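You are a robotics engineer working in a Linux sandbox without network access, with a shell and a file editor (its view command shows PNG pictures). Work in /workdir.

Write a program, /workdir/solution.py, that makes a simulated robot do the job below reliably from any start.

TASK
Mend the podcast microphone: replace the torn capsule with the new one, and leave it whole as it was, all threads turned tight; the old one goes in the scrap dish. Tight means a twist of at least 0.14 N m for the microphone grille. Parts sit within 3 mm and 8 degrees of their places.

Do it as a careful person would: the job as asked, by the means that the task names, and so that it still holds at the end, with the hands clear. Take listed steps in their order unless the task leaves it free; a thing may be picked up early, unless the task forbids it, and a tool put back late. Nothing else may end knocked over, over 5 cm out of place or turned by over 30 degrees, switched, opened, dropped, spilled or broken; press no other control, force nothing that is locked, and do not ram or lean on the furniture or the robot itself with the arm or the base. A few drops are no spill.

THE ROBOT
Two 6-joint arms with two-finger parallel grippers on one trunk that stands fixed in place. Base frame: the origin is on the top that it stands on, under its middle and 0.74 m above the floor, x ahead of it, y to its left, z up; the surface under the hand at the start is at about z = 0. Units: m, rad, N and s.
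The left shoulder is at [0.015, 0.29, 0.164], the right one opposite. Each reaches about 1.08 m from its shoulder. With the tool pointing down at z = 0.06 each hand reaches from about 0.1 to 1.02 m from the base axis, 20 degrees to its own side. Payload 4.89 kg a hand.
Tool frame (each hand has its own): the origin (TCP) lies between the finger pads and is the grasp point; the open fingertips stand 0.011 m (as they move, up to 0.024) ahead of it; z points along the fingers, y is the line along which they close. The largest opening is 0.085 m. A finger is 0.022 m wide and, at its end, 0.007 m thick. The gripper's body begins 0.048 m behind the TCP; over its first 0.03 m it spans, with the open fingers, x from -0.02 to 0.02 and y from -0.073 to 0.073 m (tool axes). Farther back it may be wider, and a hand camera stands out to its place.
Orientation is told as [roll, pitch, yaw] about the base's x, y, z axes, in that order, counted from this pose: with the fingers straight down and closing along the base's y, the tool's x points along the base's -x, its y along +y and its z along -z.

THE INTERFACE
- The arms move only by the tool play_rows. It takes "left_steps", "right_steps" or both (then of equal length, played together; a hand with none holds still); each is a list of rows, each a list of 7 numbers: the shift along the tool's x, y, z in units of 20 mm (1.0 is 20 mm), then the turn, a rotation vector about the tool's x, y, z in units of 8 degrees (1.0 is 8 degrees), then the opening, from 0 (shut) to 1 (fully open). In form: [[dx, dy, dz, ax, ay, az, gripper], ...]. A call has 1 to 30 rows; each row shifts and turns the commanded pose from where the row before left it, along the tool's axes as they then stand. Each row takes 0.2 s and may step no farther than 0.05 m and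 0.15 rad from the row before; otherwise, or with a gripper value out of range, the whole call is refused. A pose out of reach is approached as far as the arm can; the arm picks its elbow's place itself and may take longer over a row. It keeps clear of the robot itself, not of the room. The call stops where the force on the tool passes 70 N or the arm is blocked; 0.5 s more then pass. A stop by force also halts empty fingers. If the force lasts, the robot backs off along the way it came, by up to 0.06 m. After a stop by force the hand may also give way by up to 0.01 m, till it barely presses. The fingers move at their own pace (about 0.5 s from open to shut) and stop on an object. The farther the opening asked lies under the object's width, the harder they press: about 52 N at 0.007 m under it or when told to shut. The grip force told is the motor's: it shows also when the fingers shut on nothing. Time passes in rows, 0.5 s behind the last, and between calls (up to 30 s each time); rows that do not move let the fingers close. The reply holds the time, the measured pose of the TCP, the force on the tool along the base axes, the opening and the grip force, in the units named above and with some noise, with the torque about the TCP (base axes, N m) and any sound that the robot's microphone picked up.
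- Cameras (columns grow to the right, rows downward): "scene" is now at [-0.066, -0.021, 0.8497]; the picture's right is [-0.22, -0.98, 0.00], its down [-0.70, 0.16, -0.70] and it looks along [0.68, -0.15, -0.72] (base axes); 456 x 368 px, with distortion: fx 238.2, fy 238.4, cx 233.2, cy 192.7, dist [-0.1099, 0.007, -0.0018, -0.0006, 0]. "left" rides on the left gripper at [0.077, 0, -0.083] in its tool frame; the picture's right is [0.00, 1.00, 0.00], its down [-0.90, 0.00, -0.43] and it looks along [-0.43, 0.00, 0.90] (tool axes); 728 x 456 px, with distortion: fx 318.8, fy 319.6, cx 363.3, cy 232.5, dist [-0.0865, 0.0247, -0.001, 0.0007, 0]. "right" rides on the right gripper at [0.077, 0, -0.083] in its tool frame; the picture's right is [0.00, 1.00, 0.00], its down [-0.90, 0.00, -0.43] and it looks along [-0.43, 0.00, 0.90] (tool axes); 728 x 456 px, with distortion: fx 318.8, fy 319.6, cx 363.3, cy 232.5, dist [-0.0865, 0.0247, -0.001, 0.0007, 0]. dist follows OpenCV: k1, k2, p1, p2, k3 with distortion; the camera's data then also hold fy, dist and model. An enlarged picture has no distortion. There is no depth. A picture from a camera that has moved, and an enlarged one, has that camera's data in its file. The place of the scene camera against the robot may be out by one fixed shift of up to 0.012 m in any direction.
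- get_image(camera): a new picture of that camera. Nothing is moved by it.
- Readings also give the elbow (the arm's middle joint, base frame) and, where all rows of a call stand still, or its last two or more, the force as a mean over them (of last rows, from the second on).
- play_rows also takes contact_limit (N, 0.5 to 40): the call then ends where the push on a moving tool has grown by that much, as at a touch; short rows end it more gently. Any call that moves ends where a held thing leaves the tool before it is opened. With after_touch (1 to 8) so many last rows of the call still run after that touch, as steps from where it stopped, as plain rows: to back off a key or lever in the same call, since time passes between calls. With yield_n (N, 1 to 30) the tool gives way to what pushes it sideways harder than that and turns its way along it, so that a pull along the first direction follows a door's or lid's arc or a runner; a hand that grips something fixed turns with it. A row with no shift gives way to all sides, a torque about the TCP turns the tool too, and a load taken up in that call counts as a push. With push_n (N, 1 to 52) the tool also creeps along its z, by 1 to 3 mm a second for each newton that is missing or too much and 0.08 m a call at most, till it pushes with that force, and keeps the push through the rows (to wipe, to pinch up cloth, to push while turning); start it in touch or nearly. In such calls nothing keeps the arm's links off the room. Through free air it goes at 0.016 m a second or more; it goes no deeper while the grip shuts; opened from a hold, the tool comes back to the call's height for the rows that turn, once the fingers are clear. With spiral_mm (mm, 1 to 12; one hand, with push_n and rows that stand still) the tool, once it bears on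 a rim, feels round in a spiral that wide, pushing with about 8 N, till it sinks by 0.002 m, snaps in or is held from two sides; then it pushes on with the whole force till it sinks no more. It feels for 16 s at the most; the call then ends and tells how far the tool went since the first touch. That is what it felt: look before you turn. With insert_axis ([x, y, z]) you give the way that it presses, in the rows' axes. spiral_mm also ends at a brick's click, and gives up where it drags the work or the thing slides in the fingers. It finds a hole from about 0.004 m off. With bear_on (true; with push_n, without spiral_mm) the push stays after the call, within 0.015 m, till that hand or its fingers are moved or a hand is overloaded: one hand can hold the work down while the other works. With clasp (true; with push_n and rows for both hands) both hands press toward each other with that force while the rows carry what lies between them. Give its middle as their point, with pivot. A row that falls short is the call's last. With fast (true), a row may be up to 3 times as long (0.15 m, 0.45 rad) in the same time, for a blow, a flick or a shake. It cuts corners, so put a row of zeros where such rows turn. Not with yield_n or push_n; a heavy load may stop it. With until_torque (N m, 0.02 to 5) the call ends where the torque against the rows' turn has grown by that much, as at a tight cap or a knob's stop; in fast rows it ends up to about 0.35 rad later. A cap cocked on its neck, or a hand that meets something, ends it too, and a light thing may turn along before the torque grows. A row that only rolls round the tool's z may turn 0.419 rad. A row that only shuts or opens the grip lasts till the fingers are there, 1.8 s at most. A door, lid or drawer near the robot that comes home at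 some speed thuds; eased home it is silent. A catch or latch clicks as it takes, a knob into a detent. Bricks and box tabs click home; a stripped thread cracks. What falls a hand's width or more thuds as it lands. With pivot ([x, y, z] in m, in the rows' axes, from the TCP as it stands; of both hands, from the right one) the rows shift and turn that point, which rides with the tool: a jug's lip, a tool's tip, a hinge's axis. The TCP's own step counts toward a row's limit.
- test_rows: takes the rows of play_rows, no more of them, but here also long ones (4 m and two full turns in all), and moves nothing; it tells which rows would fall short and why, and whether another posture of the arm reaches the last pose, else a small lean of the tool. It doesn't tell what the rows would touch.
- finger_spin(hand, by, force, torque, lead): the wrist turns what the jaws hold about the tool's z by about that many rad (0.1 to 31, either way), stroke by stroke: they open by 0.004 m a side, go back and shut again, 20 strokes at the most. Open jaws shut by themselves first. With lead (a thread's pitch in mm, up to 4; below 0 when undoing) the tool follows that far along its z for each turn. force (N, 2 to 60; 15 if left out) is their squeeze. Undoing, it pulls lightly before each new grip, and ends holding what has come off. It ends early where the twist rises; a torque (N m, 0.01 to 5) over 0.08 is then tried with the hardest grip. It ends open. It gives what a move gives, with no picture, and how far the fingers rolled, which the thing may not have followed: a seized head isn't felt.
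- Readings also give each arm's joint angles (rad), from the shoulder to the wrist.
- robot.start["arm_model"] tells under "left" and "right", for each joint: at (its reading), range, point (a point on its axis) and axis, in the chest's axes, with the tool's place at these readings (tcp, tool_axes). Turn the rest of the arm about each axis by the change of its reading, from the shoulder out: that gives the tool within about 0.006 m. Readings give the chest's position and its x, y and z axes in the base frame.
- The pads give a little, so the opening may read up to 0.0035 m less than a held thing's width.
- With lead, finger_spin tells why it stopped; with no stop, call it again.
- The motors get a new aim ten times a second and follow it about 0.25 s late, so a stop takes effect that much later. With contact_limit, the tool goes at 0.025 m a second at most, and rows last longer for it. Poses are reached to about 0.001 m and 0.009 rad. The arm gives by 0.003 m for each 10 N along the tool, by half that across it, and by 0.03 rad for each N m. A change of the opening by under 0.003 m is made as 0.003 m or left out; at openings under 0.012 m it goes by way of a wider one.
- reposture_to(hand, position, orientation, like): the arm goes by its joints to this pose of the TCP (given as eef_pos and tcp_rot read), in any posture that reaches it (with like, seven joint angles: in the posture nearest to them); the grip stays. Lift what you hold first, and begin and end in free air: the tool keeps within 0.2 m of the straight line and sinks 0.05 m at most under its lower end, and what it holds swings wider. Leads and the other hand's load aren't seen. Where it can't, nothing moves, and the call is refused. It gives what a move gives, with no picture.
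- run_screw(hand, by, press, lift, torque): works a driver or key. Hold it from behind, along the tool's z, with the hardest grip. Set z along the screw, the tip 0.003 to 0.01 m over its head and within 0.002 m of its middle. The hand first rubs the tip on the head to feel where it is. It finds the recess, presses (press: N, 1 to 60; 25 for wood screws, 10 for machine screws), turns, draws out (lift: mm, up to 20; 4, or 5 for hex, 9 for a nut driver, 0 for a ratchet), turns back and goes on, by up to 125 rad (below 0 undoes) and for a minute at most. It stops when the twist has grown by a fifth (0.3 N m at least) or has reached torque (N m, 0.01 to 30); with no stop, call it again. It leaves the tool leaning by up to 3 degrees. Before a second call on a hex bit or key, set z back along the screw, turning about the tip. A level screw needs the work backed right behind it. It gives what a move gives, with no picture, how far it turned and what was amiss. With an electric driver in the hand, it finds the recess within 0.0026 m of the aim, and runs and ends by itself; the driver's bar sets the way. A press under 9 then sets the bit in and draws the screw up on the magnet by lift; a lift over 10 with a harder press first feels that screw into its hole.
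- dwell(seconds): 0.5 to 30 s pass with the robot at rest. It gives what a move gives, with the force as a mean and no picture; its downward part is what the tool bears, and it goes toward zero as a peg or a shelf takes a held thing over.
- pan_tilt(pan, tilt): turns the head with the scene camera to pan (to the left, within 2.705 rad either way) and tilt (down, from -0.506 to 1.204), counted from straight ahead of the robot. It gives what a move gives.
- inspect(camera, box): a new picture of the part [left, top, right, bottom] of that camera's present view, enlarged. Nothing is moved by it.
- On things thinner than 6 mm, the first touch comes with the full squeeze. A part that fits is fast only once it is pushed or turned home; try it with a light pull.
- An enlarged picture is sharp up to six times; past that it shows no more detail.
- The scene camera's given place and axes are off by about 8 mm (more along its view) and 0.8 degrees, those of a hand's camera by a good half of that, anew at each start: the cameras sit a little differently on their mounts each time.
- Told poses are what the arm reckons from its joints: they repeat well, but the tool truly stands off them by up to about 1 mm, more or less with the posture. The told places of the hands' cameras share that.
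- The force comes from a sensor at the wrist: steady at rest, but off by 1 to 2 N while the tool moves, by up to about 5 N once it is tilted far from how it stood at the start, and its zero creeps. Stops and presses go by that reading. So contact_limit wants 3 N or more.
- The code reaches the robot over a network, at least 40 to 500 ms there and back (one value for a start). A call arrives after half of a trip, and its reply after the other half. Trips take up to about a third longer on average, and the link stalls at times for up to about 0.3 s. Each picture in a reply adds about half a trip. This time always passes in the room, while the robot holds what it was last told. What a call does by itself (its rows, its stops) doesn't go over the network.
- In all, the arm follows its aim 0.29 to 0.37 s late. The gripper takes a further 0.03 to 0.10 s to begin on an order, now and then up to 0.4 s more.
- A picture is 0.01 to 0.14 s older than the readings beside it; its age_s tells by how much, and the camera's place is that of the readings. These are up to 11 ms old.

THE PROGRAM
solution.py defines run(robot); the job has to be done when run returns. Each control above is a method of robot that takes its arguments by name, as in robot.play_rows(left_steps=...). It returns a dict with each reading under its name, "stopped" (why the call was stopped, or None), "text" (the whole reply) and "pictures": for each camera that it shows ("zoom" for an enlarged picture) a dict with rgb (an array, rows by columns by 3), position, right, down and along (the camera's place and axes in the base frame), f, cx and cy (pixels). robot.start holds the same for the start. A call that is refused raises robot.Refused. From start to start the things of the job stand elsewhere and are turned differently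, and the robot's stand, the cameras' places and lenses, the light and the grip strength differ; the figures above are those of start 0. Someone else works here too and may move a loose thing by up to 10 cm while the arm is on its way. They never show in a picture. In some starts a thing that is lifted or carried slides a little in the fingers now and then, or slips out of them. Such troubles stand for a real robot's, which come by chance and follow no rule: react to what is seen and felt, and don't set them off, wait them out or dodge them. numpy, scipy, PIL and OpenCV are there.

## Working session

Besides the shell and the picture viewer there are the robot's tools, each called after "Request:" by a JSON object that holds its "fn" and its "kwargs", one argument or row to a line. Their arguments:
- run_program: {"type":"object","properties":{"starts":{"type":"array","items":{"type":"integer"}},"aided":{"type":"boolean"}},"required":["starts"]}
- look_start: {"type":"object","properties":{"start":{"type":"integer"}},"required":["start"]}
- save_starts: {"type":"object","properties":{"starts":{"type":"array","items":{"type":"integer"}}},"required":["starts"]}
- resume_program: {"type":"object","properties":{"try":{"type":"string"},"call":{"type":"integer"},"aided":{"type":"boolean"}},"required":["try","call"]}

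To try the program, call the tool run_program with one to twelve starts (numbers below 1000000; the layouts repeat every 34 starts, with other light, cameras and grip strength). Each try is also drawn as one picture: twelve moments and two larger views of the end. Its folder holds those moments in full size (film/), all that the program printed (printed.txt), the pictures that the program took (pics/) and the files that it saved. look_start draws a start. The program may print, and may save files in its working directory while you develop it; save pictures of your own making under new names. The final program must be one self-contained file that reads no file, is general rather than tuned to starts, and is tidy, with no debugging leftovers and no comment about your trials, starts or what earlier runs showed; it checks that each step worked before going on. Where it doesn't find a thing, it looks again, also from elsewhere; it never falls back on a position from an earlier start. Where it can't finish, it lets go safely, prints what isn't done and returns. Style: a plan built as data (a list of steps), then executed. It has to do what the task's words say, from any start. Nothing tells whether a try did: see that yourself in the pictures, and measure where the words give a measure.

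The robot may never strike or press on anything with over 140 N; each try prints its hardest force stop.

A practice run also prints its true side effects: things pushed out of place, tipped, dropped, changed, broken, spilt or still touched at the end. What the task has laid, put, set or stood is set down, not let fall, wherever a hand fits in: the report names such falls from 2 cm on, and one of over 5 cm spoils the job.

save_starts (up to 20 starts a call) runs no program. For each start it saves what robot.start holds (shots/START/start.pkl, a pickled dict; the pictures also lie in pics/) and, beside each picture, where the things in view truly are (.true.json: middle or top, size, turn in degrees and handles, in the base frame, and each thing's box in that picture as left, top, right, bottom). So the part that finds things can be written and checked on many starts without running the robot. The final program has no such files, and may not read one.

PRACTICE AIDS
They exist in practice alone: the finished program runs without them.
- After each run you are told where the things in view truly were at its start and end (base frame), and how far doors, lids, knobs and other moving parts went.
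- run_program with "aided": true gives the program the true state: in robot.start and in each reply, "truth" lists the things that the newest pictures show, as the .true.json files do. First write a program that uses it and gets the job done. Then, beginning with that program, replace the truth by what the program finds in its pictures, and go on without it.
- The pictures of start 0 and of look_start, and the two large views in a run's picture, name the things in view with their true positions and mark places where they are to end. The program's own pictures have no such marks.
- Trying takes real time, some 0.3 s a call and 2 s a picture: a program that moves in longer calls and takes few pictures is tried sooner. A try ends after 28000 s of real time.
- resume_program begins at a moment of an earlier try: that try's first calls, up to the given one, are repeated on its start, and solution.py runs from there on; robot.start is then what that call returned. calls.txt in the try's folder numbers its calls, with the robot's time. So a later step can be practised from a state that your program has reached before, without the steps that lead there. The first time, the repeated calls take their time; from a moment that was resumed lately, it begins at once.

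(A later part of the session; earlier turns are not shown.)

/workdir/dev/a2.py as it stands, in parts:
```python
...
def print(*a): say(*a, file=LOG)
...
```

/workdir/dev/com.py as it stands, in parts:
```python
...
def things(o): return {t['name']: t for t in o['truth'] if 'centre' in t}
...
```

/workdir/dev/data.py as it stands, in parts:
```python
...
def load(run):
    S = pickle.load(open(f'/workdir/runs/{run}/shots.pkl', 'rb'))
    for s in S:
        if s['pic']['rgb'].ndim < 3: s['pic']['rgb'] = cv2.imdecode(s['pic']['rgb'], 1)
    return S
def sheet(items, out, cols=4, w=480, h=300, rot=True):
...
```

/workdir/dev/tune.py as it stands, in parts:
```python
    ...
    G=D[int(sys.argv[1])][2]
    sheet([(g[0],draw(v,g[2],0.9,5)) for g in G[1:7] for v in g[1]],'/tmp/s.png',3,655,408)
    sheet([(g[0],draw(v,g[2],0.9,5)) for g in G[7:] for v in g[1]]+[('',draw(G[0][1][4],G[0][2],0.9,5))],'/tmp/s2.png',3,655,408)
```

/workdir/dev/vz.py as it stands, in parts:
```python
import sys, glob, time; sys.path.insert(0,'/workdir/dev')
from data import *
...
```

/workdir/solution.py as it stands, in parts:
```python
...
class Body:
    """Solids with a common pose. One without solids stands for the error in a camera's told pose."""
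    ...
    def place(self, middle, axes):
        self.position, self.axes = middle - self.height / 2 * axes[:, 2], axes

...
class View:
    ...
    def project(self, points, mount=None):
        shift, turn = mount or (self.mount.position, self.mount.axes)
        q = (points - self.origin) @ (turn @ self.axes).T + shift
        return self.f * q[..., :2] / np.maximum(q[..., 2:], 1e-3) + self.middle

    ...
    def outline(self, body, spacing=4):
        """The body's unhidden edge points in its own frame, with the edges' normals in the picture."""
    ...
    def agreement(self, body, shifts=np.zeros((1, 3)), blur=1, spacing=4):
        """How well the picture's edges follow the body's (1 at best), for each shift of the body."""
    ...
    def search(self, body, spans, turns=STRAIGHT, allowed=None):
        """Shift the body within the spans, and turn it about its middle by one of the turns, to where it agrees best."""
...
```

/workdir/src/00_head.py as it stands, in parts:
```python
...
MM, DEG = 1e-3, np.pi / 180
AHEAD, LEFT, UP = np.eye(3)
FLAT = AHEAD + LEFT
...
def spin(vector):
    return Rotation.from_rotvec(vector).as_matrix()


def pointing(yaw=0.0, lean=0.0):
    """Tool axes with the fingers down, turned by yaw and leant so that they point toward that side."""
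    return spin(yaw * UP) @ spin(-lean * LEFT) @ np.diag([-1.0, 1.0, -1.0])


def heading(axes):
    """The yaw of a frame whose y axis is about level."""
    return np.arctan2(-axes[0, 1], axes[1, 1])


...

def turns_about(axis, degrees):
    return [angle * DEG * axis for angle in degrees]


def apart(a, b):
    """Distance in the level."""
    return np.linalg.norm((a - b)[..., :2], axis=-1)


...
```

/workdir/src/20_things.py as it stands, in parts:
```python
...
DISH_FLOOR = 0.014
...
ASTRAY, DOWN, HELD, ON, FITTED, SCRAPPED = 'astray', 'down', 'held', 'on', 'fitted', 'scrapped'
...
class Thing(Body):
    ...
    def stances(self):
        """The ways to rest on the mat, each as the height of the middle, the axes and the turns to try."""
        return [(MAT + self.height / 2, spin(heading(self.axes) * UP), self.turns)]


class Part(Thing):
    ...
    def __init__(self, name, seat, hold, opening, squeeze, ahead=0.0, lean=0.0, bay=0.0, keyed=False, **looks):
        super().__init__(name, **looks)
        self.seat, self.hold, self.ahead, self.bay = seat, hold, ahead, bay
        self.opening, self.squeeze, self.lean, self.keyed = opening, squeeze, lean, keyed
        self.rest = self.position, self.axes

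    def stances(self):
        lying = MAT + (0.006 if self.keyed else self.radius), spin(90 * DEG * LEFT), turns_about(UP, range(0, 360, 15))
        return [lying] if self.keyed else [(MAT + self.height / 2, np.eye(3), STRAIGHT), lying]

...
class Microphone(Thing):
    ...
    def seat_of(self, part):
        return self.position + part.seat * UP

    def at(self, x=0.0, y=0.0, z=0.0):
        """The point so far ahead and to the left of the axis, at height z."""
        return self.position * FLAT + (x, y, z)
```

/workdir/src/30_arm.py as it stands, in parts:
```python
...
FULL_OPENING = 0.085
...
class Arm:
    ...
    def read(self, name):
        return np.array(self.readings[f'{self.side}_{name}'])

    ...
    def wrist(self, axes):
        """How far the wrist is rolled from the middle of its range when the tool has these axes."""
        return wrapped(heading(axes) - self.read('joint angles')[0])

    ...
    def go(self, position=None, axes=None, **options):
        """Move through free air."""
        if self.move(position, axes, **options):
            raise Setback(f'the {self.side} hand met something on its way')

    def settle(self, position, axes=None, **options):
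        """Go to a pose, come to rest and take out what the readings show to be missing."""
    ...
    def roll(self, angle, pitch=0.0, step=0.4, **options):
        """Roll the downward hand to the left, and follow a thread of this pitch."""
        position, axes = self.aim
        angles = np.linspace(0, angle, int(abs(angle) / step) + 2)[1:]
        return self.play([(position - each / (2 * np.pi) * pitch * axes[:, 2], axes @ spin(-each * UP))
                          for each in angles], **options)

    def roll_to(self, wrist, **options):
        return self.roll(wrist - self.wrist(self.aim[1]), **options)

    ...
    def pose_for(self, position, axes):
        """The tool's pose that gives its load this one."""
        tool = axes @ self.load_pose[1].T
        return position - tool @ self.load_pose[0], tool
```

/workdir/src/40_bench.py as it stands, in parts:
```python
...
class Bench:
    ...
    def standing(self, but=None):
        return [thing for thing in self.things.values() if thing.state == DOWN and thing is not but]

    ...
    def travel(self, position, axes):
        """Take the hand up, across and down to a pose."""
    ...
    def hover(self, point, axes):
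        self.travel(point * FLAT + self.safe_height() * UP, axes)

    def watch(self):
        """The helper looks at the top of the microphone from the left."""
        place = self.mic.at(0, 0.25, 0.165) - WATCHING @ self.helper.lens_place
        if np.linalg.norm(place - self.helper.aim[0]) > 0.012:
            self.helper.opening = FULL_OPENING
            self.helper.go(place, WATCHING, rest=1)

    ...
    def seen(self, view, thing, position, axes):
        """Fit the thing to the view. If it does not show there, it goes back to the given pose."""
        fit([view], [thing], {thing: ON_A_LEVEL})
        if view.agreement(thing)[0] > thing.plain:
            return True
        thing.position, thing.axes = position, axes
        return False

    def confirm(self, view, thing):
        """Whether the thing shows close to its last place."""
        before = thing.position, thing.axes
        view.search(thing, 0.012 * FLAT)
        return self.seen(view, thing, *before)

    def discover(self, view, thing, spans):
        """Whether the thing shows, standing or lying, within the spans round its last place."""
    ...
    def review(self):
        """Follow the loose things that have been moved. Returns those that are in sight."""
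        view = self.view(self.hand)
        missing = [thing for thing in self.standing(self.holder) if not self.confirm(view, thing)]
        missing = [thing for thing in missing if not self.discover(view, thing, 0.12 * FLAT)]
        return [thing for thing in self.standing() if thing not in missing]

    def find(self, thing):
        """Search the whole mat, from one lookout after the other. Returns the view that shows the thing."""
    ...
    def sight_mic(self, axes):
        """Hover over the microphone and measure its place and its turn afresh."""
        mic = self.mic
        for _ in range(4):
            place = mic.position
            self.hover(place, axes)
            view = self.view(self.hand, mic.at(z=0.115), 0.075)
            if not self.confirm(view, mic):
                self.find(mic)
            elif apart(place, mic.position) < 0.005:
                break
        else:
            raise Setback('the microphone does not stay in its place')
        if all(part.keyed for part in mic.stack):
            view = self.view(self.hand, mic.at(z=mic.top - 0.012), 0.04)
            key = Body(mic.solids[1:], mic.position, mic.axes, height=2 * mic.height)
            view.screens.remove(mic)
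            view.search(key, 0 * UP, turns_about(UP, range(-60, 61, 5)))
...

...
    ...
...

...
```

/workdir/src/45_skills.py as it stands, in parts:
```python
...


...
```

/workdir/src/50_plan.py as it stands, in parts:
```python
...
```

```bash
            mic.axes = key.axes
            fit([view], [mic], {mic: ON_A_LEVEL})

    def measure(self, part, slack):
        """Both cameras measure a part on or over the microphone, within slack of its height. Tells how well it shows."""
        mic, mount = self.mic, self.helper.mount
        point = (part.position + mic.at(z=mic.top)) / 2
        radius = part.radius + 0.015 + slack + abs(part.position[2] - point[2])
        own, side = (self.view(arm, point, radius) for arm in (self.hand, self.helper))
        self.shift_camera(side, 0.006)
        side.search(part, (0.008, 0, slack), turns_about(LEFT, (0, -5, 5, -10, 10)))
        fit([own, side], [mic, part], {mic: ON_A_LEVEL, part: IN_THE_AIR, mount: DRIFTING})
        if self.hand.load is part:
            self.hand.take(part)
        if max(own.agreement(mic)[0], side.agreement(mic)[0]) < 0.3:
            raise Setback('the microphone is not in its place')
        return max(own.agreement(part)[0], side.agreement(part)[0])

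    def shift_camera(self, view, span):
        """Put the helper's camera where the microphone shows in its known place."""
        place = self.mic.position
        view.search(self.mic, (span, 0, span))
        view.mount.position = view.mount.position + view.axes @ (self.mic.position - place)
        self.mic.position = place

    def calibrate(self):
        """The microphone, seen from above and from three sides, shows how the cameras sit on their mounts."""
        hand, mic = self.hand, self.mic
        place, views, places = mic.position, [], []
        for height, yaw in ((0.33, 0), (0.25, -120), (0.25, 120), (0.25, 0)):
            hand.settle(mic.at(z=height), hand.aim[1])
            hand.roll(yaw * DEG - heading(hand.aim[1]), rest=1)
            views.append(self.view(hand, mic.at(z=0.12), 0.08))
            views[-1].search(mic, 0.025 * FLAT)
            places.append(mic.position)
            mic.position = place
        mic.position = np.mean(places[1:], axis=0)
        hand.mount.position = hand.mount.position + views[-1].axes @ (places[-1] - mic.position)
        fit(views, [mic], {mic: ON_A_LEVEL, hand.mount: UNCALIBRATED}, FAR)
        self.watch()
        views.append(self.view(self.helper, mic.at(z=0.11), 0.105))
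        self.shift_camera(views[-1], 0.02)
        fit(views[-1:], [mic], {self.helper.mount: UNCALIBRATED})
        if min(view.agreement(mic)[0] for view in views) < mic.plain:
            hand.mount, self.helper.mount = Body(), Body()
            raise Setback('the views of the microphone do not agree')
E
cat > src/45_skills.py <<'E'


# ---------------------------------------------------------------- the skills

SWING = 2.7            # how far the wrist rolls either way in screwing
TIGHT = 0.26           # N m, well over what the grille needs


def survey(bench, mic):
    bench.stand_by()
    view = bench.find(mic)
    try:
        bench.calibrate()
        bench.trace_mat(view)
    except Setback:
        mic.state = ASTRAY
        raise


def find_spare(bench, capsule):
    holder = bench.holder
    holder.solids = HOLDER_SHAPE + [Raised(solid, HOLDER_SEAT) for solid in capsule.solids]
    bench.find(holder)
    holder.solids = HOLDER_SHAPE
    capsule.position, capsule.axes, capsule.state = holder.position + HOLDER_SEAT * UP, holder.axes, DOWN


def seek(bench, part):
    """Look for a part that is not where it should be: on the microphone, where it last stood, then anywhere."""
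    mic = bench.mic
    if apart(part.position, mic.position) < 0.04:
        part.position, part.axes, part.state = mic.seat_of(part) + 0.02 * UP, mic.axes, ON
        bench.hand.opening = FULL_OPENING
        bench.hover(mic.position, pointing())
        bench.watch()
        if bench.measure(part, 0.025) > part.plain:
            return
    (part.position, part.axes), part.state = part.rest, DOWN
    bench.find(part)


def grasp(bench, part, axes, squeeze):
    """Go down over the part and close the fingers on it."""
    hand = bench.hand
    hand.opening = part.opening
    hand.go(part.grasp_point(axes), axes, step=0.005, contact_limit=8)
    bench.mic.strip(part)
    hand.grip(squeeze)
    if not hand.gripping or abs(hand.width - 2 * part.radius) > 0.008:
        raise Setback(f'the fingers have missed the {part.name}')


def reach_for(bench, part, axes):
    """Hover over a part on the microphone, with the part's pose known."""
    bench.hand.opening = part.opening
    if part in bench.mic.stack:
        bench.sight_mic(axes)
        part.position, part.axes = bench.mic.seat_of(part), bench.mic.axes
    else:
        bench.hover(part.position, axes)


def lift_clear(bench, part, slack=0.01):
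    """Raise a part that has come free, and see that it hangs over the microphone."""
    hand, mic = bench.hand, bench.mic
    hand.take(part)
    bench.let_go()
    hand.go(hand.aim[0] + (mic.top + 0.01 + slack - part.position[2]) * UP, step=0.012, rest=1)
    bench.watch()
    bench.measure(part, slack)
    if part.position[2] < mic.top:
        raise Setback(f'the {part.name} is not clear of the microphone')


def pull_off(bench, foam):
    """Squeezed foam clings to the grille and slides in the fingers; it is off when the squeeze fades."""
    hand, axes = bench.hand, pointing(90 * DEG)
    reach_for(bench, foam, axes)
    bench.steady()
    grasp(bench, foam, axes, 0.053)
    for height in [0.021] * 2 + [0.01] * 6:
        hand.shift(height, step=0.0055)
        if hand.read('gripper_force') < 4:
            break
    hand.grip(0.044)
    foam.position = foam.position * FLAT + (bench.mic.top + 0.005) * UP
    lift_clear(bench, foam, 0.02)


def unscrew(bench, grille):
    hand = bench.hand
    reach_for(bench, grille, pointing())
    hand.roll_to(-SWING)
    hand.tare()
    grasp(bench, grille, hand.aim[1], grille.squeeze)
    for _ in range(8):
        hand.roll_to(SWING, pitch=PITCH)
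        if not hand.finds_fast():
            break
        hand.grip(grille.opening)
        hand.roll_to(-SWING)
        hand.grip(grille.squeeze)
    else:
        raise Setback('the grille does not come off')
    grille.position = hand.position - grille.hold * UP
    lift_clear(bench, grille)
    hand.roll(-hand.wrist(hand.aim[1]) + hand.wrist(pointing()))


def lift_off(bench, screen):
    reach_for(bench, screen, pointing())
    grasp(bench, screen, pointing(), screen.squeeze)
    lift_clear(bench, screen)


def unplug(bench, capsule):
    hand = bench.hand
    reach_for(bench, capsule, pointing())
    bench.steady()
    reach_for(bench, capsule, pointing())
    hand.tare()
    grasp(bench, capsule, pointing(heading(capsule.axes)), capsule.squeeze)
    hand.take(capsule)
    for pull in range(16):
        if (hand.strain(0.004) > -3 and pull > 1) or hand.push < -60:
            break
    if hand.push < -3:
        hand.leave(ON)
        raise Setback(f'the {capsule.name} does not come out')
    hand.shift(0.015)
    bench.let_go()


def park(bench, part):
    """Stand the part on a free spot of the mat."""
    hand, spot = bench.hand, bench.free_spot(part)
    for _ in range(3):
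        bench.make_way(spot)
        bench.hover(spot, hand.aim[1])
        bench.review()
        before, spot = spot, bench.free_spot(part)
        if apart(before, spot) < 0.025:
            break
    axes = upright(part.axes)
    bench.travel(*hand.pose_for(spot + 0.03 * UP, axes))
    if hand.lower(MAT, 3) > 0.009:
        raise Setback(f'something is in the way of the {part.name}')
    part.position = part.position * FLAT + MAT * UP
    part.rest = part.position, part.axes
    hand.leave(DOWN)
    hand.grip(part.opening)
    hand.go(hand.aim[0] + 0.07 * UP, rest=1)
    if not bench.confirm(bench.view(hand, part.middle, part.height), part):
        raise Setback(f'the {part.name} does not stand where it was put')


def upright(axes):
    """These axes, with z turned straight up by the shortest way."""
    about = np.cross(axes[:, 2], UP)
    return spin(about / (np.linalg.norm(about) + 1e-9) * np.arccos(np.clip(axes[2, 2], -1, 1))) @ axes


def pick_up(bench, part):
    hand = bench.hand
    hand.opening = part.opening
    bench.make_way(part.position)
    axes = pointing(heading(part.axes) if part.keyed else 0, part.lean)
    bench.hover(part.grasp_point(axes) - 0.06 * axes[:, 2], axes)
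    bench.review()
    if part.tilt > 30 * DEG:
        raise Setback(f'the {part.name} has fallen over')
    if not part.keyed:
        axes = max((pointing(yaw * DEG) for yaw in sorted(range(-90, 91, 15), key=abs)),
                   key=lambda axes: bench.clearance(part.grasp_point(axes), axes, part.opening, part))
    bench.make_way(part.position)
    bench.travel(part.grasp_point(axes) - 0.06 * axes[:, 2], axes)
    if not bench.confirm(bench.view(hand, part.middle, 0.8 * part.height), part):
        raise Setback(f'the {part.name} is not where it was')
    part.rest = part.position, part.axes
    grasp(bench, part, axes, part.squeeze)
    hand.take(part)
    hand.go(hand.aim[0] + 0.02 * UP, step=0.01)


def scrap(bench, capsule):
    """Lay the capsule in the dish. The hand leans, so that the capsule has not far to tip."""
    hand, dish, axes = bench.hand, bench.dish, pointing(115 * DEG, -30 * DEG)
    offset = axes @ ((capsule.middle - hand.position) @ hand.axes)
    for _ in range(4):
        place = dish.position
        bench.make_way(place)
        bench.hover(place - offset, axes)
        if dish not in bench.review():
            bench.find(dish)
        elif apart(place, dish.position) < 0.01:
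            break
    else:
        raise Setback('the dish does not stay in its place')
    floor = dish.position * FLAT + DISH_FLOOR * UP
    bench.travel(floor + 0.05 * UP - offset, axes)
    for _ in range(2):
        hand.move(floor - offset, step=0.005, contact_limit=3)
        if capsule.middle[2] < DISH_FLOOR + 0.026:
            break
    else:
        raise Setback('something is in the way in the dish')
    hand.leave(ASTRAY)
    hand.grip(0.038)
    hand.go(hand.aim[0] - 0.02 * axes[:, 2] + 0.02 * UP)
    hand.go(hand.aim[0] + 0.06 * UP, rest=1)
    view = bench.view(hand, floor, 0.06)
    _, lying, turns = capsule.stances()[0]
    capsule.place(floor + 0.006 * UP, lying)
    view.search(capsule, 0.035 * FLAT, turns)
    if not bench.seen(view, capsule, capsule.position, capsule.axes):
        raise Setback('the torn capsule does not show in the dish')
    capsule.state = SCRAPPED


def line_up(bench, part):
    """Bring the held part straight over the microphone's top."""
    hand, mic = bench.hand, bench.mic

    def aim():
        axes = upright(part.axes)
        return mic.axes if part.keyed else spin(-heading(axes @ hand.load_pose[1].T) * UP) @ axes

    bench.sight_mic(hand.pose_for(part.position, aim())[1])
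    bench.watch()
    for gap in (0.02, 0.006, 0.006, 0.006, 0.006):
        hand.settle(*hand.pose_for(mic.at(z=mic.top + gap), aim()), step=0.02)
        bench.measure(part, gap / 2)
        if gap < 0.01 and apart(part.position, mic.position) < 0.6 * MM and part.tilt < 1.5 * DEG:
            return
    if apart(part.position, mic.position) > 1.5 * MM:
        raise Setback(f'the {part.name} does not line up')


def set_on(bench, part, limit, leeway):
    """Lower the held part onto the microphone, to within the leeway of its seat."""
    line_up(bench, part)
    bench.hand.tare()
    if bench.hand.lower(bench.mic.seat_of(part)[2], limit) > leeway:
        raise Setback(f'the {part.name} does not go on')


def off_seat(bench, part):
    """Let go of the part, and tell how far the cameras see it from its seat."""
    hand, mic = bench.hand, bench.mic
    hand.grip(part.opening)
    hand.go(hand.aim[0] - 0.02 * hand.aim[1][:, 2])
    hand.go(mic.at(z=mic.seat_of(part)[2] + part.height + 0.05))
    hand.roll(hand.wrist(pointing()) - hand.wrist(hand.aim[1]), rest=1)
    part.position, part.axes = mic.seat_of(part), mic.axes
    if bench.measure(part, 0.02) < part.plain or part.tilt > 5 * DEG:
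        raise Setback(f'the {part.name} does not sit straight')
    return np.linalg.norm(part.position - mic.seat_of(part))


def sign_off(bench, part, miss):
    if miss > 0.002:
        raise Setback(f'the {part.name} sits {miss / MM:.1f} mm from its place')
    bench.mic.dress(bench.mic.stack + [part])
    part.state = FITTED


def plug_in(bench, capsule):
    hand = bench.hand
    set_on(bench, capsule, 5, 0.0055)
    for _ in range(16):
        if hand.strain(-0.003) > 48 or 'snap' in str(hand.readings.get('heard')):
            break
    hand.move(hand.aim[0] * FLAT + (hand.position[2] + 0.001) * UP)
    if not hand.finds_fast():
        raise Setback('the new capsule has not snapped in')
    hand.leave(ON)
    sign_off(bench, capsule, off_seat(bench, capsule))


def put_on(bench, screen):
    set_on(bench, screen, 4, 0.005)
    bench.hand.leave(ON)
    sign_off(bench, screen, off_seat(bench, screen))


def screw_on(bench, grille):
    hand = bench.hand
    set_on(bench, grille, 4, 0.008)
    hand.leave(ON)
    centre = bench.mic.seat_of(grille) + (grille.hold + 0.002) * UP

    def regrip():
        hand.grip(grille.opening)
        hand.roll_to(SWING)
        hand.settle(centre, upright(-hand.aim[1]) * -1)
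        hand.tare()
        hand.grip(0.041)

    for _ in range(10):
        regrip()
        hand.shift(-0.005, step=0.002, contact_limit=4)
        if hand.roll_to(-SWING, pitch=PITCH, step=0.3, until_torque=0.1):
            regrip()
            if any(not hand.roll(-0.05, rest=2) and hand.twist > TIGHT for _ in range(20)):
                break
    else:
        raise Setback('the grille does not get tight')
    sign_off(bench, grille, off_seat(bench, grille))


def slide_on(bench, foam):
    """Foam goes on straight only from a light grip; once well on, it is let go and pushed home from the top."""
    hand, mic = bench.hand, bench.mic
    if hand.opening < foam.squeeze:
        return park(bench, foam)
    line_up(bench, foam)
    hand.leave(ON)
    hand.shift(-0.04, step=0.005, contact_limit=14)
    miss = off_seat(bench, foam)
    if miss > 0.002:
        hand.grip(0.022)
        hand.move(mic.at(z=mic.seat_of(foam)[2] + foam.height + 0.018), step=0.005, contact_limit=10)
        miss = off_seat(bench, foam)
    return sign_off(bench, foam, miss)


def recover(bench, thing):
    """Get the hands free after a setback; what is still in the fingers stays there."""
    hand = bench.hand
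    if hand.load and not hand.gripping:
        hand.grip(max(hand.opening - 0.004, 0))
        if not hand.gripping:
            hand.leave(ASTRAY)
    if hand.load and hand.shift(0.02, step=0.003, contact_limit=8):
        hand.leave(ASTRAY)
    if not hand.load:
        hand.grip(min(max(hand.width + 0.014, hand.opening), FULL_OPENING))
        if isinstance(thing, Part) and thing not in bench.mic.stack:
            thing.state = ASTRAY
    hand.move(hand.aim[0] * FLAT + max(hand.aim[0][2], bench.safe_height(), 0.26) * UP, step=0.02)
    bench.let_go()


def withdraw(bench):
    """Set down what the hand still holds, and take both hands away."""
    hand = bench.hand
    if hand.load:
        bench.hover(bench.free_spot(hand.load), hand.aim[1])
        hand.lower(MAT - 0.02, 3)
        hand.leave(DOWN)
        hand.grip(min(hand.width + 0.014, FULL_OPENING))
    hand.move(hand.aim[0] * FLAT + LOOKOUT * UP)
    bench.stand_by()
E
cat > src/50_plan.py <<'E'


# ---------------------------------------------------------------- the plan

# A step brings a thing into its goal state; ways names the skill that goes on from each other state.
Step = namedtuple('Step', 'text thing goal ways')

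PLAN = [
    Step('find the microphone', 'microphone', DOWN, {ASTRAY: survey}),
    Step('find the scrap dish', 'dish', DOWN, {ASTRAY: Bench.find}),
    Step('find the new capsule', 'new capsule', DOWN, {ASTRAY: find_spare}),
    Step('take off the foam', 'foam', DOWN, {ON: pull_off, HELD: park, ASTRAY: seek}),
    Step('take off the grille', 'grille', DOWN, {ON: unscrew, HELD: park, ASTRAY: seek}),
    Step('take off the pop screen', 'pop screen', DOWN, {ON: lift_off, HELD: park, ASTRAY: seek}),
    Step('scrap the torn capsule', 'torn capsule', SCRAPPED, {ON: unplug, HELD: scrap, DOWN: pick_up, ASTRAY: seek}),
    Step('plug in the new capsule', 'new capsule', FITTED, {DOWN: pick_up, HELD: plug_in, ON: unplug, ASTRAY: seek}),
    Step('put on the pop screen', 'pop screen', FITTED, {DOWN: pick_up, HELD: put_on, ON: lift_off, ASTRAY: seek}),
    Step('screw on the grille', 'grille', FITTED, {DOWN: pick_up, HELD: screw_on, ON: unscrew, ASTRAY: seek}),
    Step('put on the foam', 'foam', FITTED, {DOWN: pick_up, HELD: slide_on, ON: pull_off, ASTRAY: seek}),
]
PATIENCE = 6           # setbacks in one step before the job is given up


def carry_out(bench, step, errors):
    """Tells whether the step's goal was reached."""
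    thing, setbacks = bench.things[step.thing], 0
    while thing.state != step.goal and setbacks < PATIENCE:
        try:
            step.ways[thing.state](bench, thing)
        except errors as setback:
            print(f'Setback in the step "{step.text}": {setback}.')
            setbacks += 1
            with suppress(*errors):
                recover(bench, thing)
    return thing.state == step.goal


def run(robot):
    bench, errors = Bench(robot), (Setback, robot.Refused)
    left_over = list(itertools.dropwhile(lambda step: carry_out(bench, step, errors), PLAN))
    with suppress(*errors):
        withdraw(bench)
    print('Not done: ' + '; '.join(step.text for step in left_over) + '.' if left_over else 'The microphone is mended.')
E
sed -i 's/^from collections import namedtuple/from collections import namedtuple\nfrom contextlib import suppress/' src/00_head.py
cat > dev/rec.py <<'E'


# ---- dev wrapper
import pickle, traceback
class Recorder:
    def __init__(s, robot): s.robot, s.start, s.Refused, s.calls = robot, robot.start, robot.Refused, []
    def __getattr__(s, name):
        def call(**k):
            try: r = getattr(s.robot, name)(**k)
            except s.Refused as e:
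                s.calls.append((name, k, str(e))); raise
            q = dict(r); q['pictures'] = {c: {**p, 'rgb': cv2.imencode('.png', p['rgb'])[1]} for c, p in (r.get('pictures') or {}).items()}
            s.calls.append((name, k, q)); return r
        return call
real_run = run
def run(robot):
    rec = Recorder(robot)
    try: real_run(rec)
    except Exception: print(traceback.format_exc()[-900:])
    finally: pickle.dump((robot.start, rec.calls), open('rec.pkl', 'wb'))
E
cat > dev/build.sh <<'E'
#!/bin/bash
# build.sh [extra dev files]: without arguments the final program
cd /workdir; cat src/*.py "$@" > solution.py; python3 -m py_compile solution.py && wc -l solution.py; rm -rf __pycache__
E
chmod +x dev/build.sh; dev/build.sh dev/rec.py; python3 -m pyflakes solution.py 2>&1 | head
```

```text
1257 solution.py
python3.13: No module named pyflakes
```

```bash
cd /workdir && cat > /tmp/ed.py <<'E'
def sub(f, *pairs):
    p='/workdir/src/'+f; s=open(p).read()
    for a,b in zip(pairs[::2],pairs[1::2]):
        assert s.count(a)==1,(s.count(a),a)
        s=s.replace(a,b)
    open(p,'w').write(s)
def between(f,a,b,new):
    p='/workdir/src/'+f; s=open(p).read()
    assert s.count(a)==1,(s.count(a),a)
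    i=s.index(a); j=s.index(b,i+len(a)) if b else len(s)
    open(p,'w').write(s[:i]+new+s[j:])
E
cp /tmp/ed.py dev/ed.py; python3 - <<'E'
exec(open('/workdir/dev/ed.py').read())
sub('00_head.py','''def turns_about(''','''def upright(axes):
    """These axes, with z turned straight up by the shortest way."""
    return Rotation.align_vectors(UP, axes[:, 2])[0].as_matrix() @ axes


def turns_about(''')
sub('20_things.py',"        self.rest = self.position, self.axes\n","        self.rest = None\n")
sub('30_arm.py','''        return position - tool @ self.load_pose[0], tool
''','''        return position - tool @ self.load_pose[0], tool

    def righted(self):
        """The axes of the load when it is upright and the hand faces ahead."""
        axes = upright(self.load.axes)
        return spin(-heading(axes @ self.load_pose[1].T) * UP) @ axes
''')
between('40_bench.py',"    def shift_camera(","    def calibrate(","")
sub('40_bench.py',"        self.shift_camera(side, 0.006)\n","",
"""        self.shift_camera(views[-1], 0.02)
""","""        place = mic.position
        views[-1].search(mic, (0.02, 0, 0.02))
        self.helper.mount.position, mic.position = views[-1].axes @ (mic.position - place), place
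""",
"""        hand.mount.position = hand.mount.position + views[-1].axes @ (places[-1] - mic.position)""","""        hand.mount.position = views[-1].axes @ (places[-1] - mic.position)""",
"""        place, views, places = mic.position, [], []
""","""        place, views, places = mic.position, [], []
        hand.mount, self.helper.mount = Body(), Body()
""",
"""            hand.mount, self.helper.mount = Body(), Body()
            raise""","""            raise""",
"""        missing = [thing for thing in self.standing(self.holder) if not self.confirm(view, thing)]
        missing = [thing for thing in missing if not self.discover(view, thing, 0.12 * FLAT)]
        return [thing for thing in self.standing() if thing not in missing]""",
"""        large = [thing for thing in self.standing() if thing.radius > 0.015 and thing is not self.holder]
        in_place = [thing for thing in large if self.confirm(view, thing)]
        return in_place + [thing for thing in large if thing not in in_place and self.discover(view, thing, 0.12 * FLAT)]""")
between('45_skills.py',"def upright(axes):","def pick_up(","")
between('45_skills.py',"def seek(bench, part):","def grasp(",'''def seek(bench, part):
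    """Look for a part: on the microphone or in the dish if it was last there, else where it stood, then anywhere."""
    hand, mic, dish = bench.hand, bench.mic, bench.dish
    if apart(part.position, mic.position) < 0.04:
        part.position, part.axes, part.state = mic.seat_of(part) + 0.02 * UP, mic.axes, ON
        hand.opening = FULL_OPENING
        bench.hover(mic.position, pointing())
        bench.watch()
        if bench.measure(part, 0.025) > part.plain:
            return
    if part.name == 'torn capsule' and apart(part.position, dish.position) < dish.radius:
        floor = dish.position * FLAT + DISH_FLOOR * UP
        bench.travel(floor + 0.11 * UP, TIPPING)
        view = bench.view(hand, floor, 0.06)
        _, lying, turns = part.stances()[0]
        part.place(floor + 0.006 * UP, lying)
        view.search(part, 0.035 * FLAT, turns)
        if bench.seen(view, part, part.position, part.axes):
            part.state = SCRAPPED
            return
    part.state = ASTRAY
    if part.rest:
        (part.position, part.axes), part.state = part.rest, DOWN
    bench.find(part)


''')
sub('45_skills.py',"TIGHT = 0.26 ","TIPPING = pointing(115 * DEG, -30 * DEG)      # of the hand at the dish, with the arm well off the table\nTIGHT = 0.26 ",
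"    hand.roll(-hand.wrist(hand.aim[1]) + hand.wrist(pointing()))\n","    hand.roll_to(hand.wrist(pointing()))\n",
"        bench.hover(spot, hand.aim[1])\n","        bench.hover(*hand.pose_for(spot, hand.righted()))\n",
"""    axes = upright(part.axes)
    bench.travel(*hand.pose_for(spot + 0.03 * UP, axes))""","""    bench.travel(*hand.pose_for(spot + 0.03 * UP, hand.righted()))""",
"bench.hand, bench.dish, pointing(115 * DEG, -30 * DEG)","bench.hand, bench.dish, TIPPING",
"""
    def aim():
        axes = upright(part.axes)
        return mic.axes if part.keyed else spin(-heading(axes @ hand.load_pose[1].T) * UP) @ axes

    bench.sight_mic(hand.pose_for(part.position, aim())[1])
""","""    bench.sight_mic(hand.pose_for(part.position, hand.righted())[1])
""",
"""        hand.settle(*hand.pose_for(mic.at(z=mic.top + gap), aim()), step=0.02)""","""        hand.settle(*hand.pose_for(mic.at(z=mic.top + gap), mic.axes if part.keyed else hand.righted()), step=0.02)""",
"""    hand.go(mic.at(z=mic.seat_of(part)[2] + part.height + 0.05))
    hand.roll(hand.wrist(pointing()) - hand.wrist(hand.aim[1]), rest=1)
    part.position, part.axes = mic.seat_of(part), mic.axes
    if bench.measure(part, 0.02)""","""    hand.settle(mic.seat_of(part) + (part.height + 0.05) * UP, pointing())
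    part.position, part.axes = mic.seat_of(part) + 0.01 * UP, mic.axes
    if bench.measure(part, 0.015)""",
"upright(-hand.aim[1]) * -1","pointing(heading(hand.aim[1]))")
between('45_skills.py',"    hand.go(hand.aim[0] + 0.06 * UP, rest=1)\n    view = bench.view(hand, floor, 0.06)\n    _, lying, turns = capsule","def line_up(","\n\n")
between('50_plan.py',"PATIENCE = 6","def run(",'''PATIENCE = 16          # skills tried in one step before the job is given up


def carry_out(bench, step, errors):
    """Tells whether the step's goal was reached."""
    thing = bench.things[step.thing]
    for _ in range(PATIENCE):
        if thing.state == step.goal:
            break
        try:
            step.ways[thing.state](bench, thing)
        except errors as setback:
            print(f'Setback in the step "{step.text}": {setback}.')
            with suppress(*errors):
                recover(bench, thing)
    return thing.state == step.goal


''')
E
cat > dev/replay.py <<'E'
"""replay.py RUN [cur]: replays a recorded try with logging into /tmp/log_RUN.txt; overlays in /tmp/ov_RUN.pkl"""
import sys, pickle, cv2, numpy as np, glob, time, builtins
run=sys.argv[1]; cur='cur' in sys.argv[2:]
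start,calls=pickle.load(open(f'/workdir/runs/{run}/rec.pkl','rb'))
src=''.join(open(f).read() for f in sorted(glob.glob('/workdir/src/*.py'))) if cur else open(f'/workdir/runs/{run}/solution.py').read().split('# ---- dev wrapper')[0]
LOG=open(f'/tmp/log_{run}.txt','w'); np.set_printoptions(precision=1,suppress=True,linewidth=220,floatmode='fixed')
def log(*a): builtins.print(*a,file=LOG)
G={'print':lambda *a: log('!!',*a)}; exec(compile(src,'sol','exec'),G)
NAME={'torn capsule':'torn capsule','new capsule':'new capsule','pop screen':'inner pop screen','grille':'microphone grille','foam':'foam windscreen','microphone':'podcast microphone','dish':'scrap dish'}
truth={}; OV=[]; last=[start]
class End(BaseException): pass
class Robot:
    class Refused(Exception): pass
    def __init__(s): s.start=start; s.i=0
    def __getattr__(s,name):
        def call(**k):
            if s.i>=len(calls): raise End
            n,kk,r=calls[s.i]; s.i+=1
            if n!=name: log('DIVERGED',s.i,n,name); raise End
            if isinstance(r,str): log('REFUSED',r); raise s.Refused(r)
            r=dict(r); r['pictures']={c:{**p,'rgb':cv2.imdecode(p['rgb'],1)} for c,p in r['pictures'].items()}
            for t in r.get('truth') or []:
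                if 'centre' in t: truth[t['name']]=t
            if name=='play_rows':
                h='left' if 'left_steps' in k else 'right'; last[0]=r
                log(f"   . #{s.i} t{r['time']} {h[0]} n{len(k[h+'_steps'])}",r[h+'_eef_pos'],r[h+'_tcp_rot'],'F',r.get(h+'_mean force',r[h+'_contact_force']),'Tz',r[h+'_torque'][2],'w',r[h+'_gripper_width'],'g',r[h+'_gripper_force'],r.get('heard') or '',(r['stopped'] or '')[11:75])
            return r
        return call
def err(b):
    t=truth.get(NAME.get(getattr(b,'name',''),''))
    if not t: return str(b.position*1e3)
    c=b.middle if b.name!='microphone' else b.position+[0,0,0.064]
    return f"err {(c-t['centre'])*1e3} yaw {G['heading'](b.axes)/G['DEG']:.1f}/{t['yaw']-90:.0f} tilt {b.tilt/G['DEG']:.1f}/{t['tilt']}"
def draw(view,bodies,tag):
    im=(255*(view.rgb/255.)**0.7).astype(np.uint8)
    for b in bodies:
        l,n=view.outline(b,5)
        for u,v in view.project(l@b.axes.T+b.position):
            if abs(u)<5000 and abs(v)<5000: cv2.circle(im,(int(round(u*16)),int(round(v*16))),18,(0,255,0),-1,cv2.LINE_AA,4)
    OV.append((f'{len(OV)} {tag}',cv2.imencode('.jpg',im)[1])); return len(OV)-1
fit0=G['fit']
def fit(views,bodies,freedom,*a,**k):
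    fit0(views,bodies,freedom,*a,**k); who=sys._getframe(1).f_code.co_name; who=sys._getframe(2).f_code.co_name if who=='seen' else who
    ids=[draw(v,bodies,who+' '+getattr(bodies[-1],'name','')) for v in views]
    log(f'  > {who} ov{ids}',' | '.join(f"{getattr(b,'name','?')} ag {[round(float(v.agreement(b)[0]),2) for v in views]} {err(b)}" for b in bodies),*[f'mount {m.position*1e3}' for m in freedom if not m.solids])
G['fit']=fit
def wrap(f):
    def g(bench,thing):
        t=time.process_time(); log(f'== {f.__name__} {thing.name} t{last[0]["time"]}'); return f(bench,thing)
    return g
for st in G['PLAN']:
    for k in st.ways: st.ways[k]=wrap(st.ways[k])
t0=time.time()
try: G['run'](Robot())
except End: log('END OF RECORD')
except Exception:
    import traceback; log(traceback.format_exc())
log('cpu',round(time.time()-t0)); LOG.close(); pickle.dump(OV,open(f'/tmp/ov_{run}.pkl','wb'))
E
cat > dev/ov.py <<'E'
"""ov.py RUN ids... [-c cols] [-w width]: sheet of overlays -> /tmp/s.png"""
import sys; sys.path.insert(0,'/workdir/dev')
from data import *
a=sys.argv[1:]; opt={'-c':4,'-w':480}
for k in opt:
    if k in a: i=a.index(k); opt[k]=int(a[i+1]); del a[i:i+2]
items=[]
for x in a:
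    if 'start' in x: OV=pickle.load(open(f'/tmp/ov_{x}.pkl','rb')); continue
    ids=range(int(x.split('-')[0]),min(int(x.split('-')[-1])+1,len(OV)))
    items+=[(OV[i][0],cv2.imdecode(OV[i][1],1)) for i in ids]
sheet(items,'/tmp/s.png',cols=opt['-c'],w=opt['-w'],h=opt['-w']*456//728+1)
E
dev/build.sh dev/rec.py
cat > /tmp/fake.py <<'E'
# dry test: kinematic fake robot with a constant picture, to catch crashes
import pickle, numpy as np
from scipy.spatial.transform import Rotation as R
exec(open('/workdir/solution.py').read().split('# ---- dev wrapper')[0])
class Fake:
    class Refused(Exception): pass
    def __init__(s):
        s.start=pickle.load(open('/workdir/shots/4/start.pkl','rb')); s.r={k:v for k,v in s.start.items() if k!='pictures'}; s.n=0
    def play_rows(s,**k):
        h='left' if 'left_steps' in k else 'right'; p=np.array(s.r[h+'_eef_pos']); A=R.from_euler('xyz',s.r[h+'_tcp_rot']).as_matrix()@pointing()
        assert 1<=len(k[h+'_steps'])<=30
        for row in k[h+'_steps']:
            row=np.array(row); assert np.linalg.norm(row[:3])*.02<=.05
            t=np.linalg.norm(row[3:6])*8*DEG; assert t<=.15 or (t<=.419 and np.abs(row[3:5]).max()<1e-5),row
            p=p+A@row[:3]*.02; A=A@spin(row[3:6]*8*DEG)
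        s.r[h+'_eef_pos']=p.tolist(); s.r[h+'_tcp_rot']=R.from_matrix(A@pointing().T).as_euler('xyz').tolist(); s.r[h+'_gripper_width']=row[6]*.085; s.n+=1
        return dict(s.r)
    def inspect(s,camera,box): return {'pictures':{'zoom':s.start['pictures'][camera]}}
f=Fake(); PATIENCE=2; run(f); print(f.n)
E
python3 /tmp/fake.py
```

```text
1254 solution.py
Setback in the step "take off the foam": the helper has missed the microphone.
Setback in the step "take off the foam": the helper has missed the microphone.
Not done: take off the foam; take off the grille; take off the pop screen; scrap the torn capsule; plug in the new capsule; put on the pop screen; screw on the grille; put on the foam.
34
```

Request:
{"fn": "run_program", "kwargs": {
  "starts": [4],
  "aided": true
}}

```text
start 4: the program ran to its end; ended at 455 s after 255 calls; force stops 0; side effects: none; picture: runs/021_start4/film.png
truly, at the start (base frame, m): foam windscreen middle [0.59, -0.015, 0.164], turned 90.0 degrees; new capsule middle [0.62, 0.185, 0.045], turned 90.0 degrees; microphone grille middle [0.59, -0.015, 0.153], turned 90.0 degrees; scrap dish top [0.61, -0.215, 0.014], turned 90.0 degrees; scrap dish middle [0.61, -0.215, 0.021], turned 90.0 degrees; podcast microphone middle [0.59, -0.015, 0.074], turned 90.0 degrees
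truly, at the end (base frame, m): inner pop screen middle [0.445, 0.09, 0.035], turned 91.0 degrees; foam windscreen middle [0.447, -0.129, 0.042], turned 2.0 degrees; new capsule middle [0.62, 0.185, 0.045], turned 90.0 degrees; microphone grille middle [0.444, -0.021, 0.043], turned 63.0 degrees; torn capsule middle [0.605, -0.206, 0.02], turned -160.0 degrees; scrap dish top [0.61, -0.215, 0.014], turned 90.0 degrees; podcast microphone middle [0.591, -0.015, 0.074], turned 91.0 degrees; podcast microphone tray middle [0.52, -0.015, 0.016], turned 90.0 degrees; scrap dish middle [0.61, -0.215, 0.021], turned 90.0 degrees; microphone leaflet middle [0.206, 0.036, 0.133], turned 90.0 degrees
Setback in the step "scrap the torn capsule": the torn capsule is not to be seen.
Setback in the step "scrap the torn capsule": the right hand cannot reach its place.
Setback in the step "scrap the torn capsule": the torn capsule has fallen over.
Setback in the step "scrap the torn capsule": the torn capsule has fallen over.
Setback in the step "scrap the torn capsule": the torn capsule has fallen over.
Setback in the step "scrap the torn capsule": the torn capsule has fallen over.
Setback in the step "scrap the torn capsule": the torn capsule has fallen over.
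Not done: scrap the torn capsule; plug in the new capsule; put on the pop screen; screw on the grille; put on the foam.
```

```bash
cd /workdir && wc -l src/*; python3 dev/replay.py 021_start4; grep -v '^   \.' /tmp/log_021_start4.txt | cut -c1-260 | head -75; tail -1 /tmp/log_021_start4.txt
```

```text
   73 src/00_head.py
  242 src/10_vision.py
  103 src/20_things.py
  197 src/30_arm.py
  230 src/40_bench.py
  345 src/45_skills.py
   44 src/50_plan.py
 1234 total
== survey microphone t0.0
  > discover ov[0] microphone ag [0.86] err [ 1.1 -7.1  0.0] yaw 0.0/0 tilt 0.0/0
  > calibrate ov[1, 2, 3, 4] microphone ag [0.92, 0.94, 0.92, 0.92] err [-0.1 -0.4  0.0] yaw 0.0/0 tilt 0.0/0 mount [-3.3  2.1  1.8]
  > calibrate ov[5] microphone ag [0.69] err [-0.1 -0.4  0.0] yaw 0.0/0 tilt 0.0/0 mount [-0.5  6.1  2.0]
== find dish t28.6
  > discover ov[6] dish ag [0.74] err [-1.8  1.1 -0.0] yaw -0.1/0 tilt 0.0/0
== find_spare new capsule t33.3
  > discover ov[7] holder ag [0.33] [598.2 309.7  10.0]
  > discover ov[8] holder ag [0.37] [596.2 277.0  10.0]
  > discover ov[9] holder ag [0.52] [618.2 183.8  10.0]
== pull_off foam t47.3
  > confirm ov[10] microphone ag [0.92] err [-0.0  0.1  0.0] yaw -0.0/0 tilt 0.0/0
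  > measure ov[11, 12] microphone ag [0.88, 0.46] err [ 0.2 -0.4  0.0] yaw -0.0/1 tilt 0.0/0 | foam ag [0.42, 0.43] err [-7.9 -1.6  0.5] yaw 0.0/1 tilt 1.3/0 mount [-0.4  6.3  2.0]
== park foam t82.8
  > confirm ov[13] microphone ag [0.49] err [0.6 0.2 0.0] yaw -0.0/1 tilt 0.0/0
  > confirm ov[14] dish ag [0.22] err [-2.3 -6.4 -0.0] yaw 1.1/0 tilt 0.0/0
  > discover ov[15] microphone ag [0.49] err [0.6 0.2 0.0] yaw -0.0/1 tilt 0.0/0
  > discover ov[16] dish ag [0.48] err [  -6.0 -107.2   -0.0] yaw -0.3/0 tilt 0.0/0
  > confirm ov[17] foam ag [0.9] err [ 0.5 -0.9 -0.0] yaw -90.0/-88 tilt 0.2/0
== unscrew grille t96.0
  > confirm ov[18] microphone ag [0.9] err [ 0.4 -0.4  0.0] yaw -0.0/1 tilt 0.0/0
  > measure ov[19, 20] microphone ag [0.89, 0.49] err [-0.2 -0.7  0.0] yaw -0.0/1 tilt 0.0/0 | grille ag [0.81, 0.56] err [-1.1  0.3 -0.4] yaw -0.0/-207 tilt 0.4/0 mount [-0.5  6.5  2.0]
== park grille t166.1
  > confirm ov[21] foam ag [0.81] err [ 0.3 -0.1 -0.0] yaw -90.0/-88 tilt 0.2/0
  > confirm ov[22] microphone ag [0.22] err [  0.9 -12.2   0.0] yaw -0.0/1 tilt 0.0/0
  > confirm ov[23] dish ag [0.66] err [-2.1  3.4 -0.0] yaw 0.8/0 tilt 0.0/0
  > discover ov[24] microphone ag [0.25] err [ -1.5 -15.1   0.0] yaw -0.0/1 tilt 0.0/0
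  > confirm ov[25] grille ag [0.8] err [ 0.8 -0.2 -0.0] yaw 180.0/-27 tilt 0.4/0
== lift_off pop screen t179.2
  > confirm ov[26] microphone ag [0.92] err [ 0.4 -1.0  0.0] yaw -0.0/1 tilt 0.0/0
  > measure ov[27, 28] microphone ag [0.82, 0.48] err [ 0.4 -0.8  0.0] yaw -0.1/1 tilt 0.0/0 | pop screen ag [0.8, 0.86] err [ 0.3 -0.1  0.2] yaw -0.0/1 tilt 0.2/0 mount [-0.8  6.4  2.0]
== park pop screen t191.3
  > confirm ov[29] grille ag [0.82] err [ 0.0 -0.2 -0.0] yaw 180.0/-27 tilt 0.4/0
  > confirm ov[30] foam ag [0.82] err [ 0.8 -0.1 -0.0] yaw -90.0/-88 tilt 0.2/0
  > confirm ov[31] microphone ag [0.33] err [ 1.7 -0.9  0.0] yaw -0.2/1 tilt 0.0/0
  > confirm ov[32] dish ag [0.73] err [-4.0  2.0 -0.0] yaw 1.2/0 tilt 0.0/0
  > discover ov[33] microphone ag [0.34] err [ 1.6 -1.1  0.0] yaw -0.2/1 tilt 0.0/0
  > confirm ov[34] pop screen ag [0.9] err [ 0.4 -0.3 -0.0] yaw 0.7/1 tilt 0.4/0
== unplug torn capsule t207.1
  > confirm ov[35] microphone ag [0.85] err [ 0.4 -0.6  0.0] yaw 1.6/1 tilt 0.0/0
  > sight_mic ov[36] microphone ag [0.83] err [ 0.6 -0.6  0.0] yaw 3.6/1 tilt 0.0/0
  > confirm ov[37] microphone ag [0.81] err [ 0.4 -0.5  0.0] yaw 1.8/1 tilt 0.0/0
  > sight_mic ov[38] microphone ag [0.81] err [ 0.6 -0.5  0.0] yaw 2.5/1 tilt 0.0/0
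== scrap torn capsule t240.4
  > confirm ov[39] pop screen ag [0.0] err [ 0.4 -0.3 -0.0] yaw 0.7/1 tilt 0.4/0
  > confirm ov[40] grille ag [0.0] err [-10.5 -10.7  -0.0] yaw 180.0/-27 tilt 0.4/0
  > confirm ov[41] foam ag [0.31] err [-10.7  -2.0  -0.0] yaw -90.0/-88 tilt 0.2/0
  > confirm ov[42] microphone ag [0.27] err [0.9 0.9 0.0] yaw 2.5/1 tilt 0.0/0
  > confirm ov[43] dish ag [0.55] err [-2.3  1.8 -0.0] yaw 0.4/0 tilt 0.0/0
  > discover ov[44] pop screen ag [0.0] err [ -84.0 -118.4    0.0] yaw -0.0/1 tilt 0.0/0
  > discover ov[45] grille ag [0.38] err [ -78.2 -119.7   -9.0] yaw -105.2/-27 tilt 90.0/0
  > discover ov[46] foam ag [0.33] err [-56.3 -19.0  -2.0] yaw 74.1/-88 tilt 90.0/0
  > discover ov[47] microphone ag [0.17] err [ 31.4 -42.5   0.0] yaw 2.5/1 tilt 0.0/0
== seek torn capsule t257.7
  > seek ov[48] torn capsule ag [0.0] err [ 17.4 -41.9   0.0] yaw -30.0/-250 tilt 90.0/90
  > discover ov[49] torn capsule ag [0.17] err [ 48.0 199.0  -4.0] yaw -90.1/-250 tilt 90.0/90
  > discover ov[50] torn capsule ag [0.19] err [-168.8  322.7   -4.0] yaw -30.1/-250 tilt 90.0/90
  > discover ov[51] torn capsule ag [0.09] err [ 53.1 135.0  -4.0] yaw 120.1/-250 tilt 90.0/90
  > discover ov[52] torn capsule ag [0.19] err [-172.4  303.3   -4.0] yaw 45.0/-250 tilt 90.0/90
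!! Setback in the step "scrap the torn capsule": the torn capsule is not to be seen.
== seek torn capsule t292.7
  > seek ov[53] torn capsule ag [0.0] err [ 17.4 -41.9   0.0] yaw -30.0/-250 tilt 90.0/90
  > discover ov[54] torn capsule ag [0.09] err [ 47.8 195.5  -4.0] yaw -90.0/-250 tilt 90.0/90
  > discover ov[55] torn capsule ag [0.13] err [-168.5  318.2   -4.0] yaw 14.6/-250 tilt 90.0/90
  > discover ov[56] torn capsule ag [0.06] err [ 53.9 135.6  -4.0] yaw 120.0/-250 tilt 90.0/90
  > discover ov[57] torn capsule ag [0.4] err [-165.2  312.4   -4.0] yaw -150.5/-250 tilt 90.0/90
== pick_up torn capsule t326.5
!! Setback in the step "scrap the torn capsule": the right hand cannot reach its place.
== seek torn capsule t335.9
  > discover ov[58] torn capsule ag [0.37] err [-157.9  311.4   -4.0] yaw -165.6/-250 tilt 90.0/90
  > discover ov[59] torn capsule ag [0.5] err [-160.7  316.6   -4.0] yaw 135.4/-250 tilt 90.0/90
== pick_up torn capsule t347.2
  > confirm ov[60] pop screen ag [0.89] err [ 0.1 -0.1 -0.0] yaw 0.8/1 tilt 0.4/0
  > confirm ov[61] grille ag [0.82] err [ 0.6 -0.2 -0.0] yaw 179.9/-27 tilt 0.4/0
  > confirm ov[62] foam ag [0.09] err [-10.0  10.7  -0.0] yaw -90.0/-88 tilt 0.2/0
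cpu 68
```

```bash
cd /workdir && python3 dev/ov.py 021_start4 5 7 9 11 12 13 16 20 28 36 43 48 -c 4 -w 480
```

```text
(no output)
```

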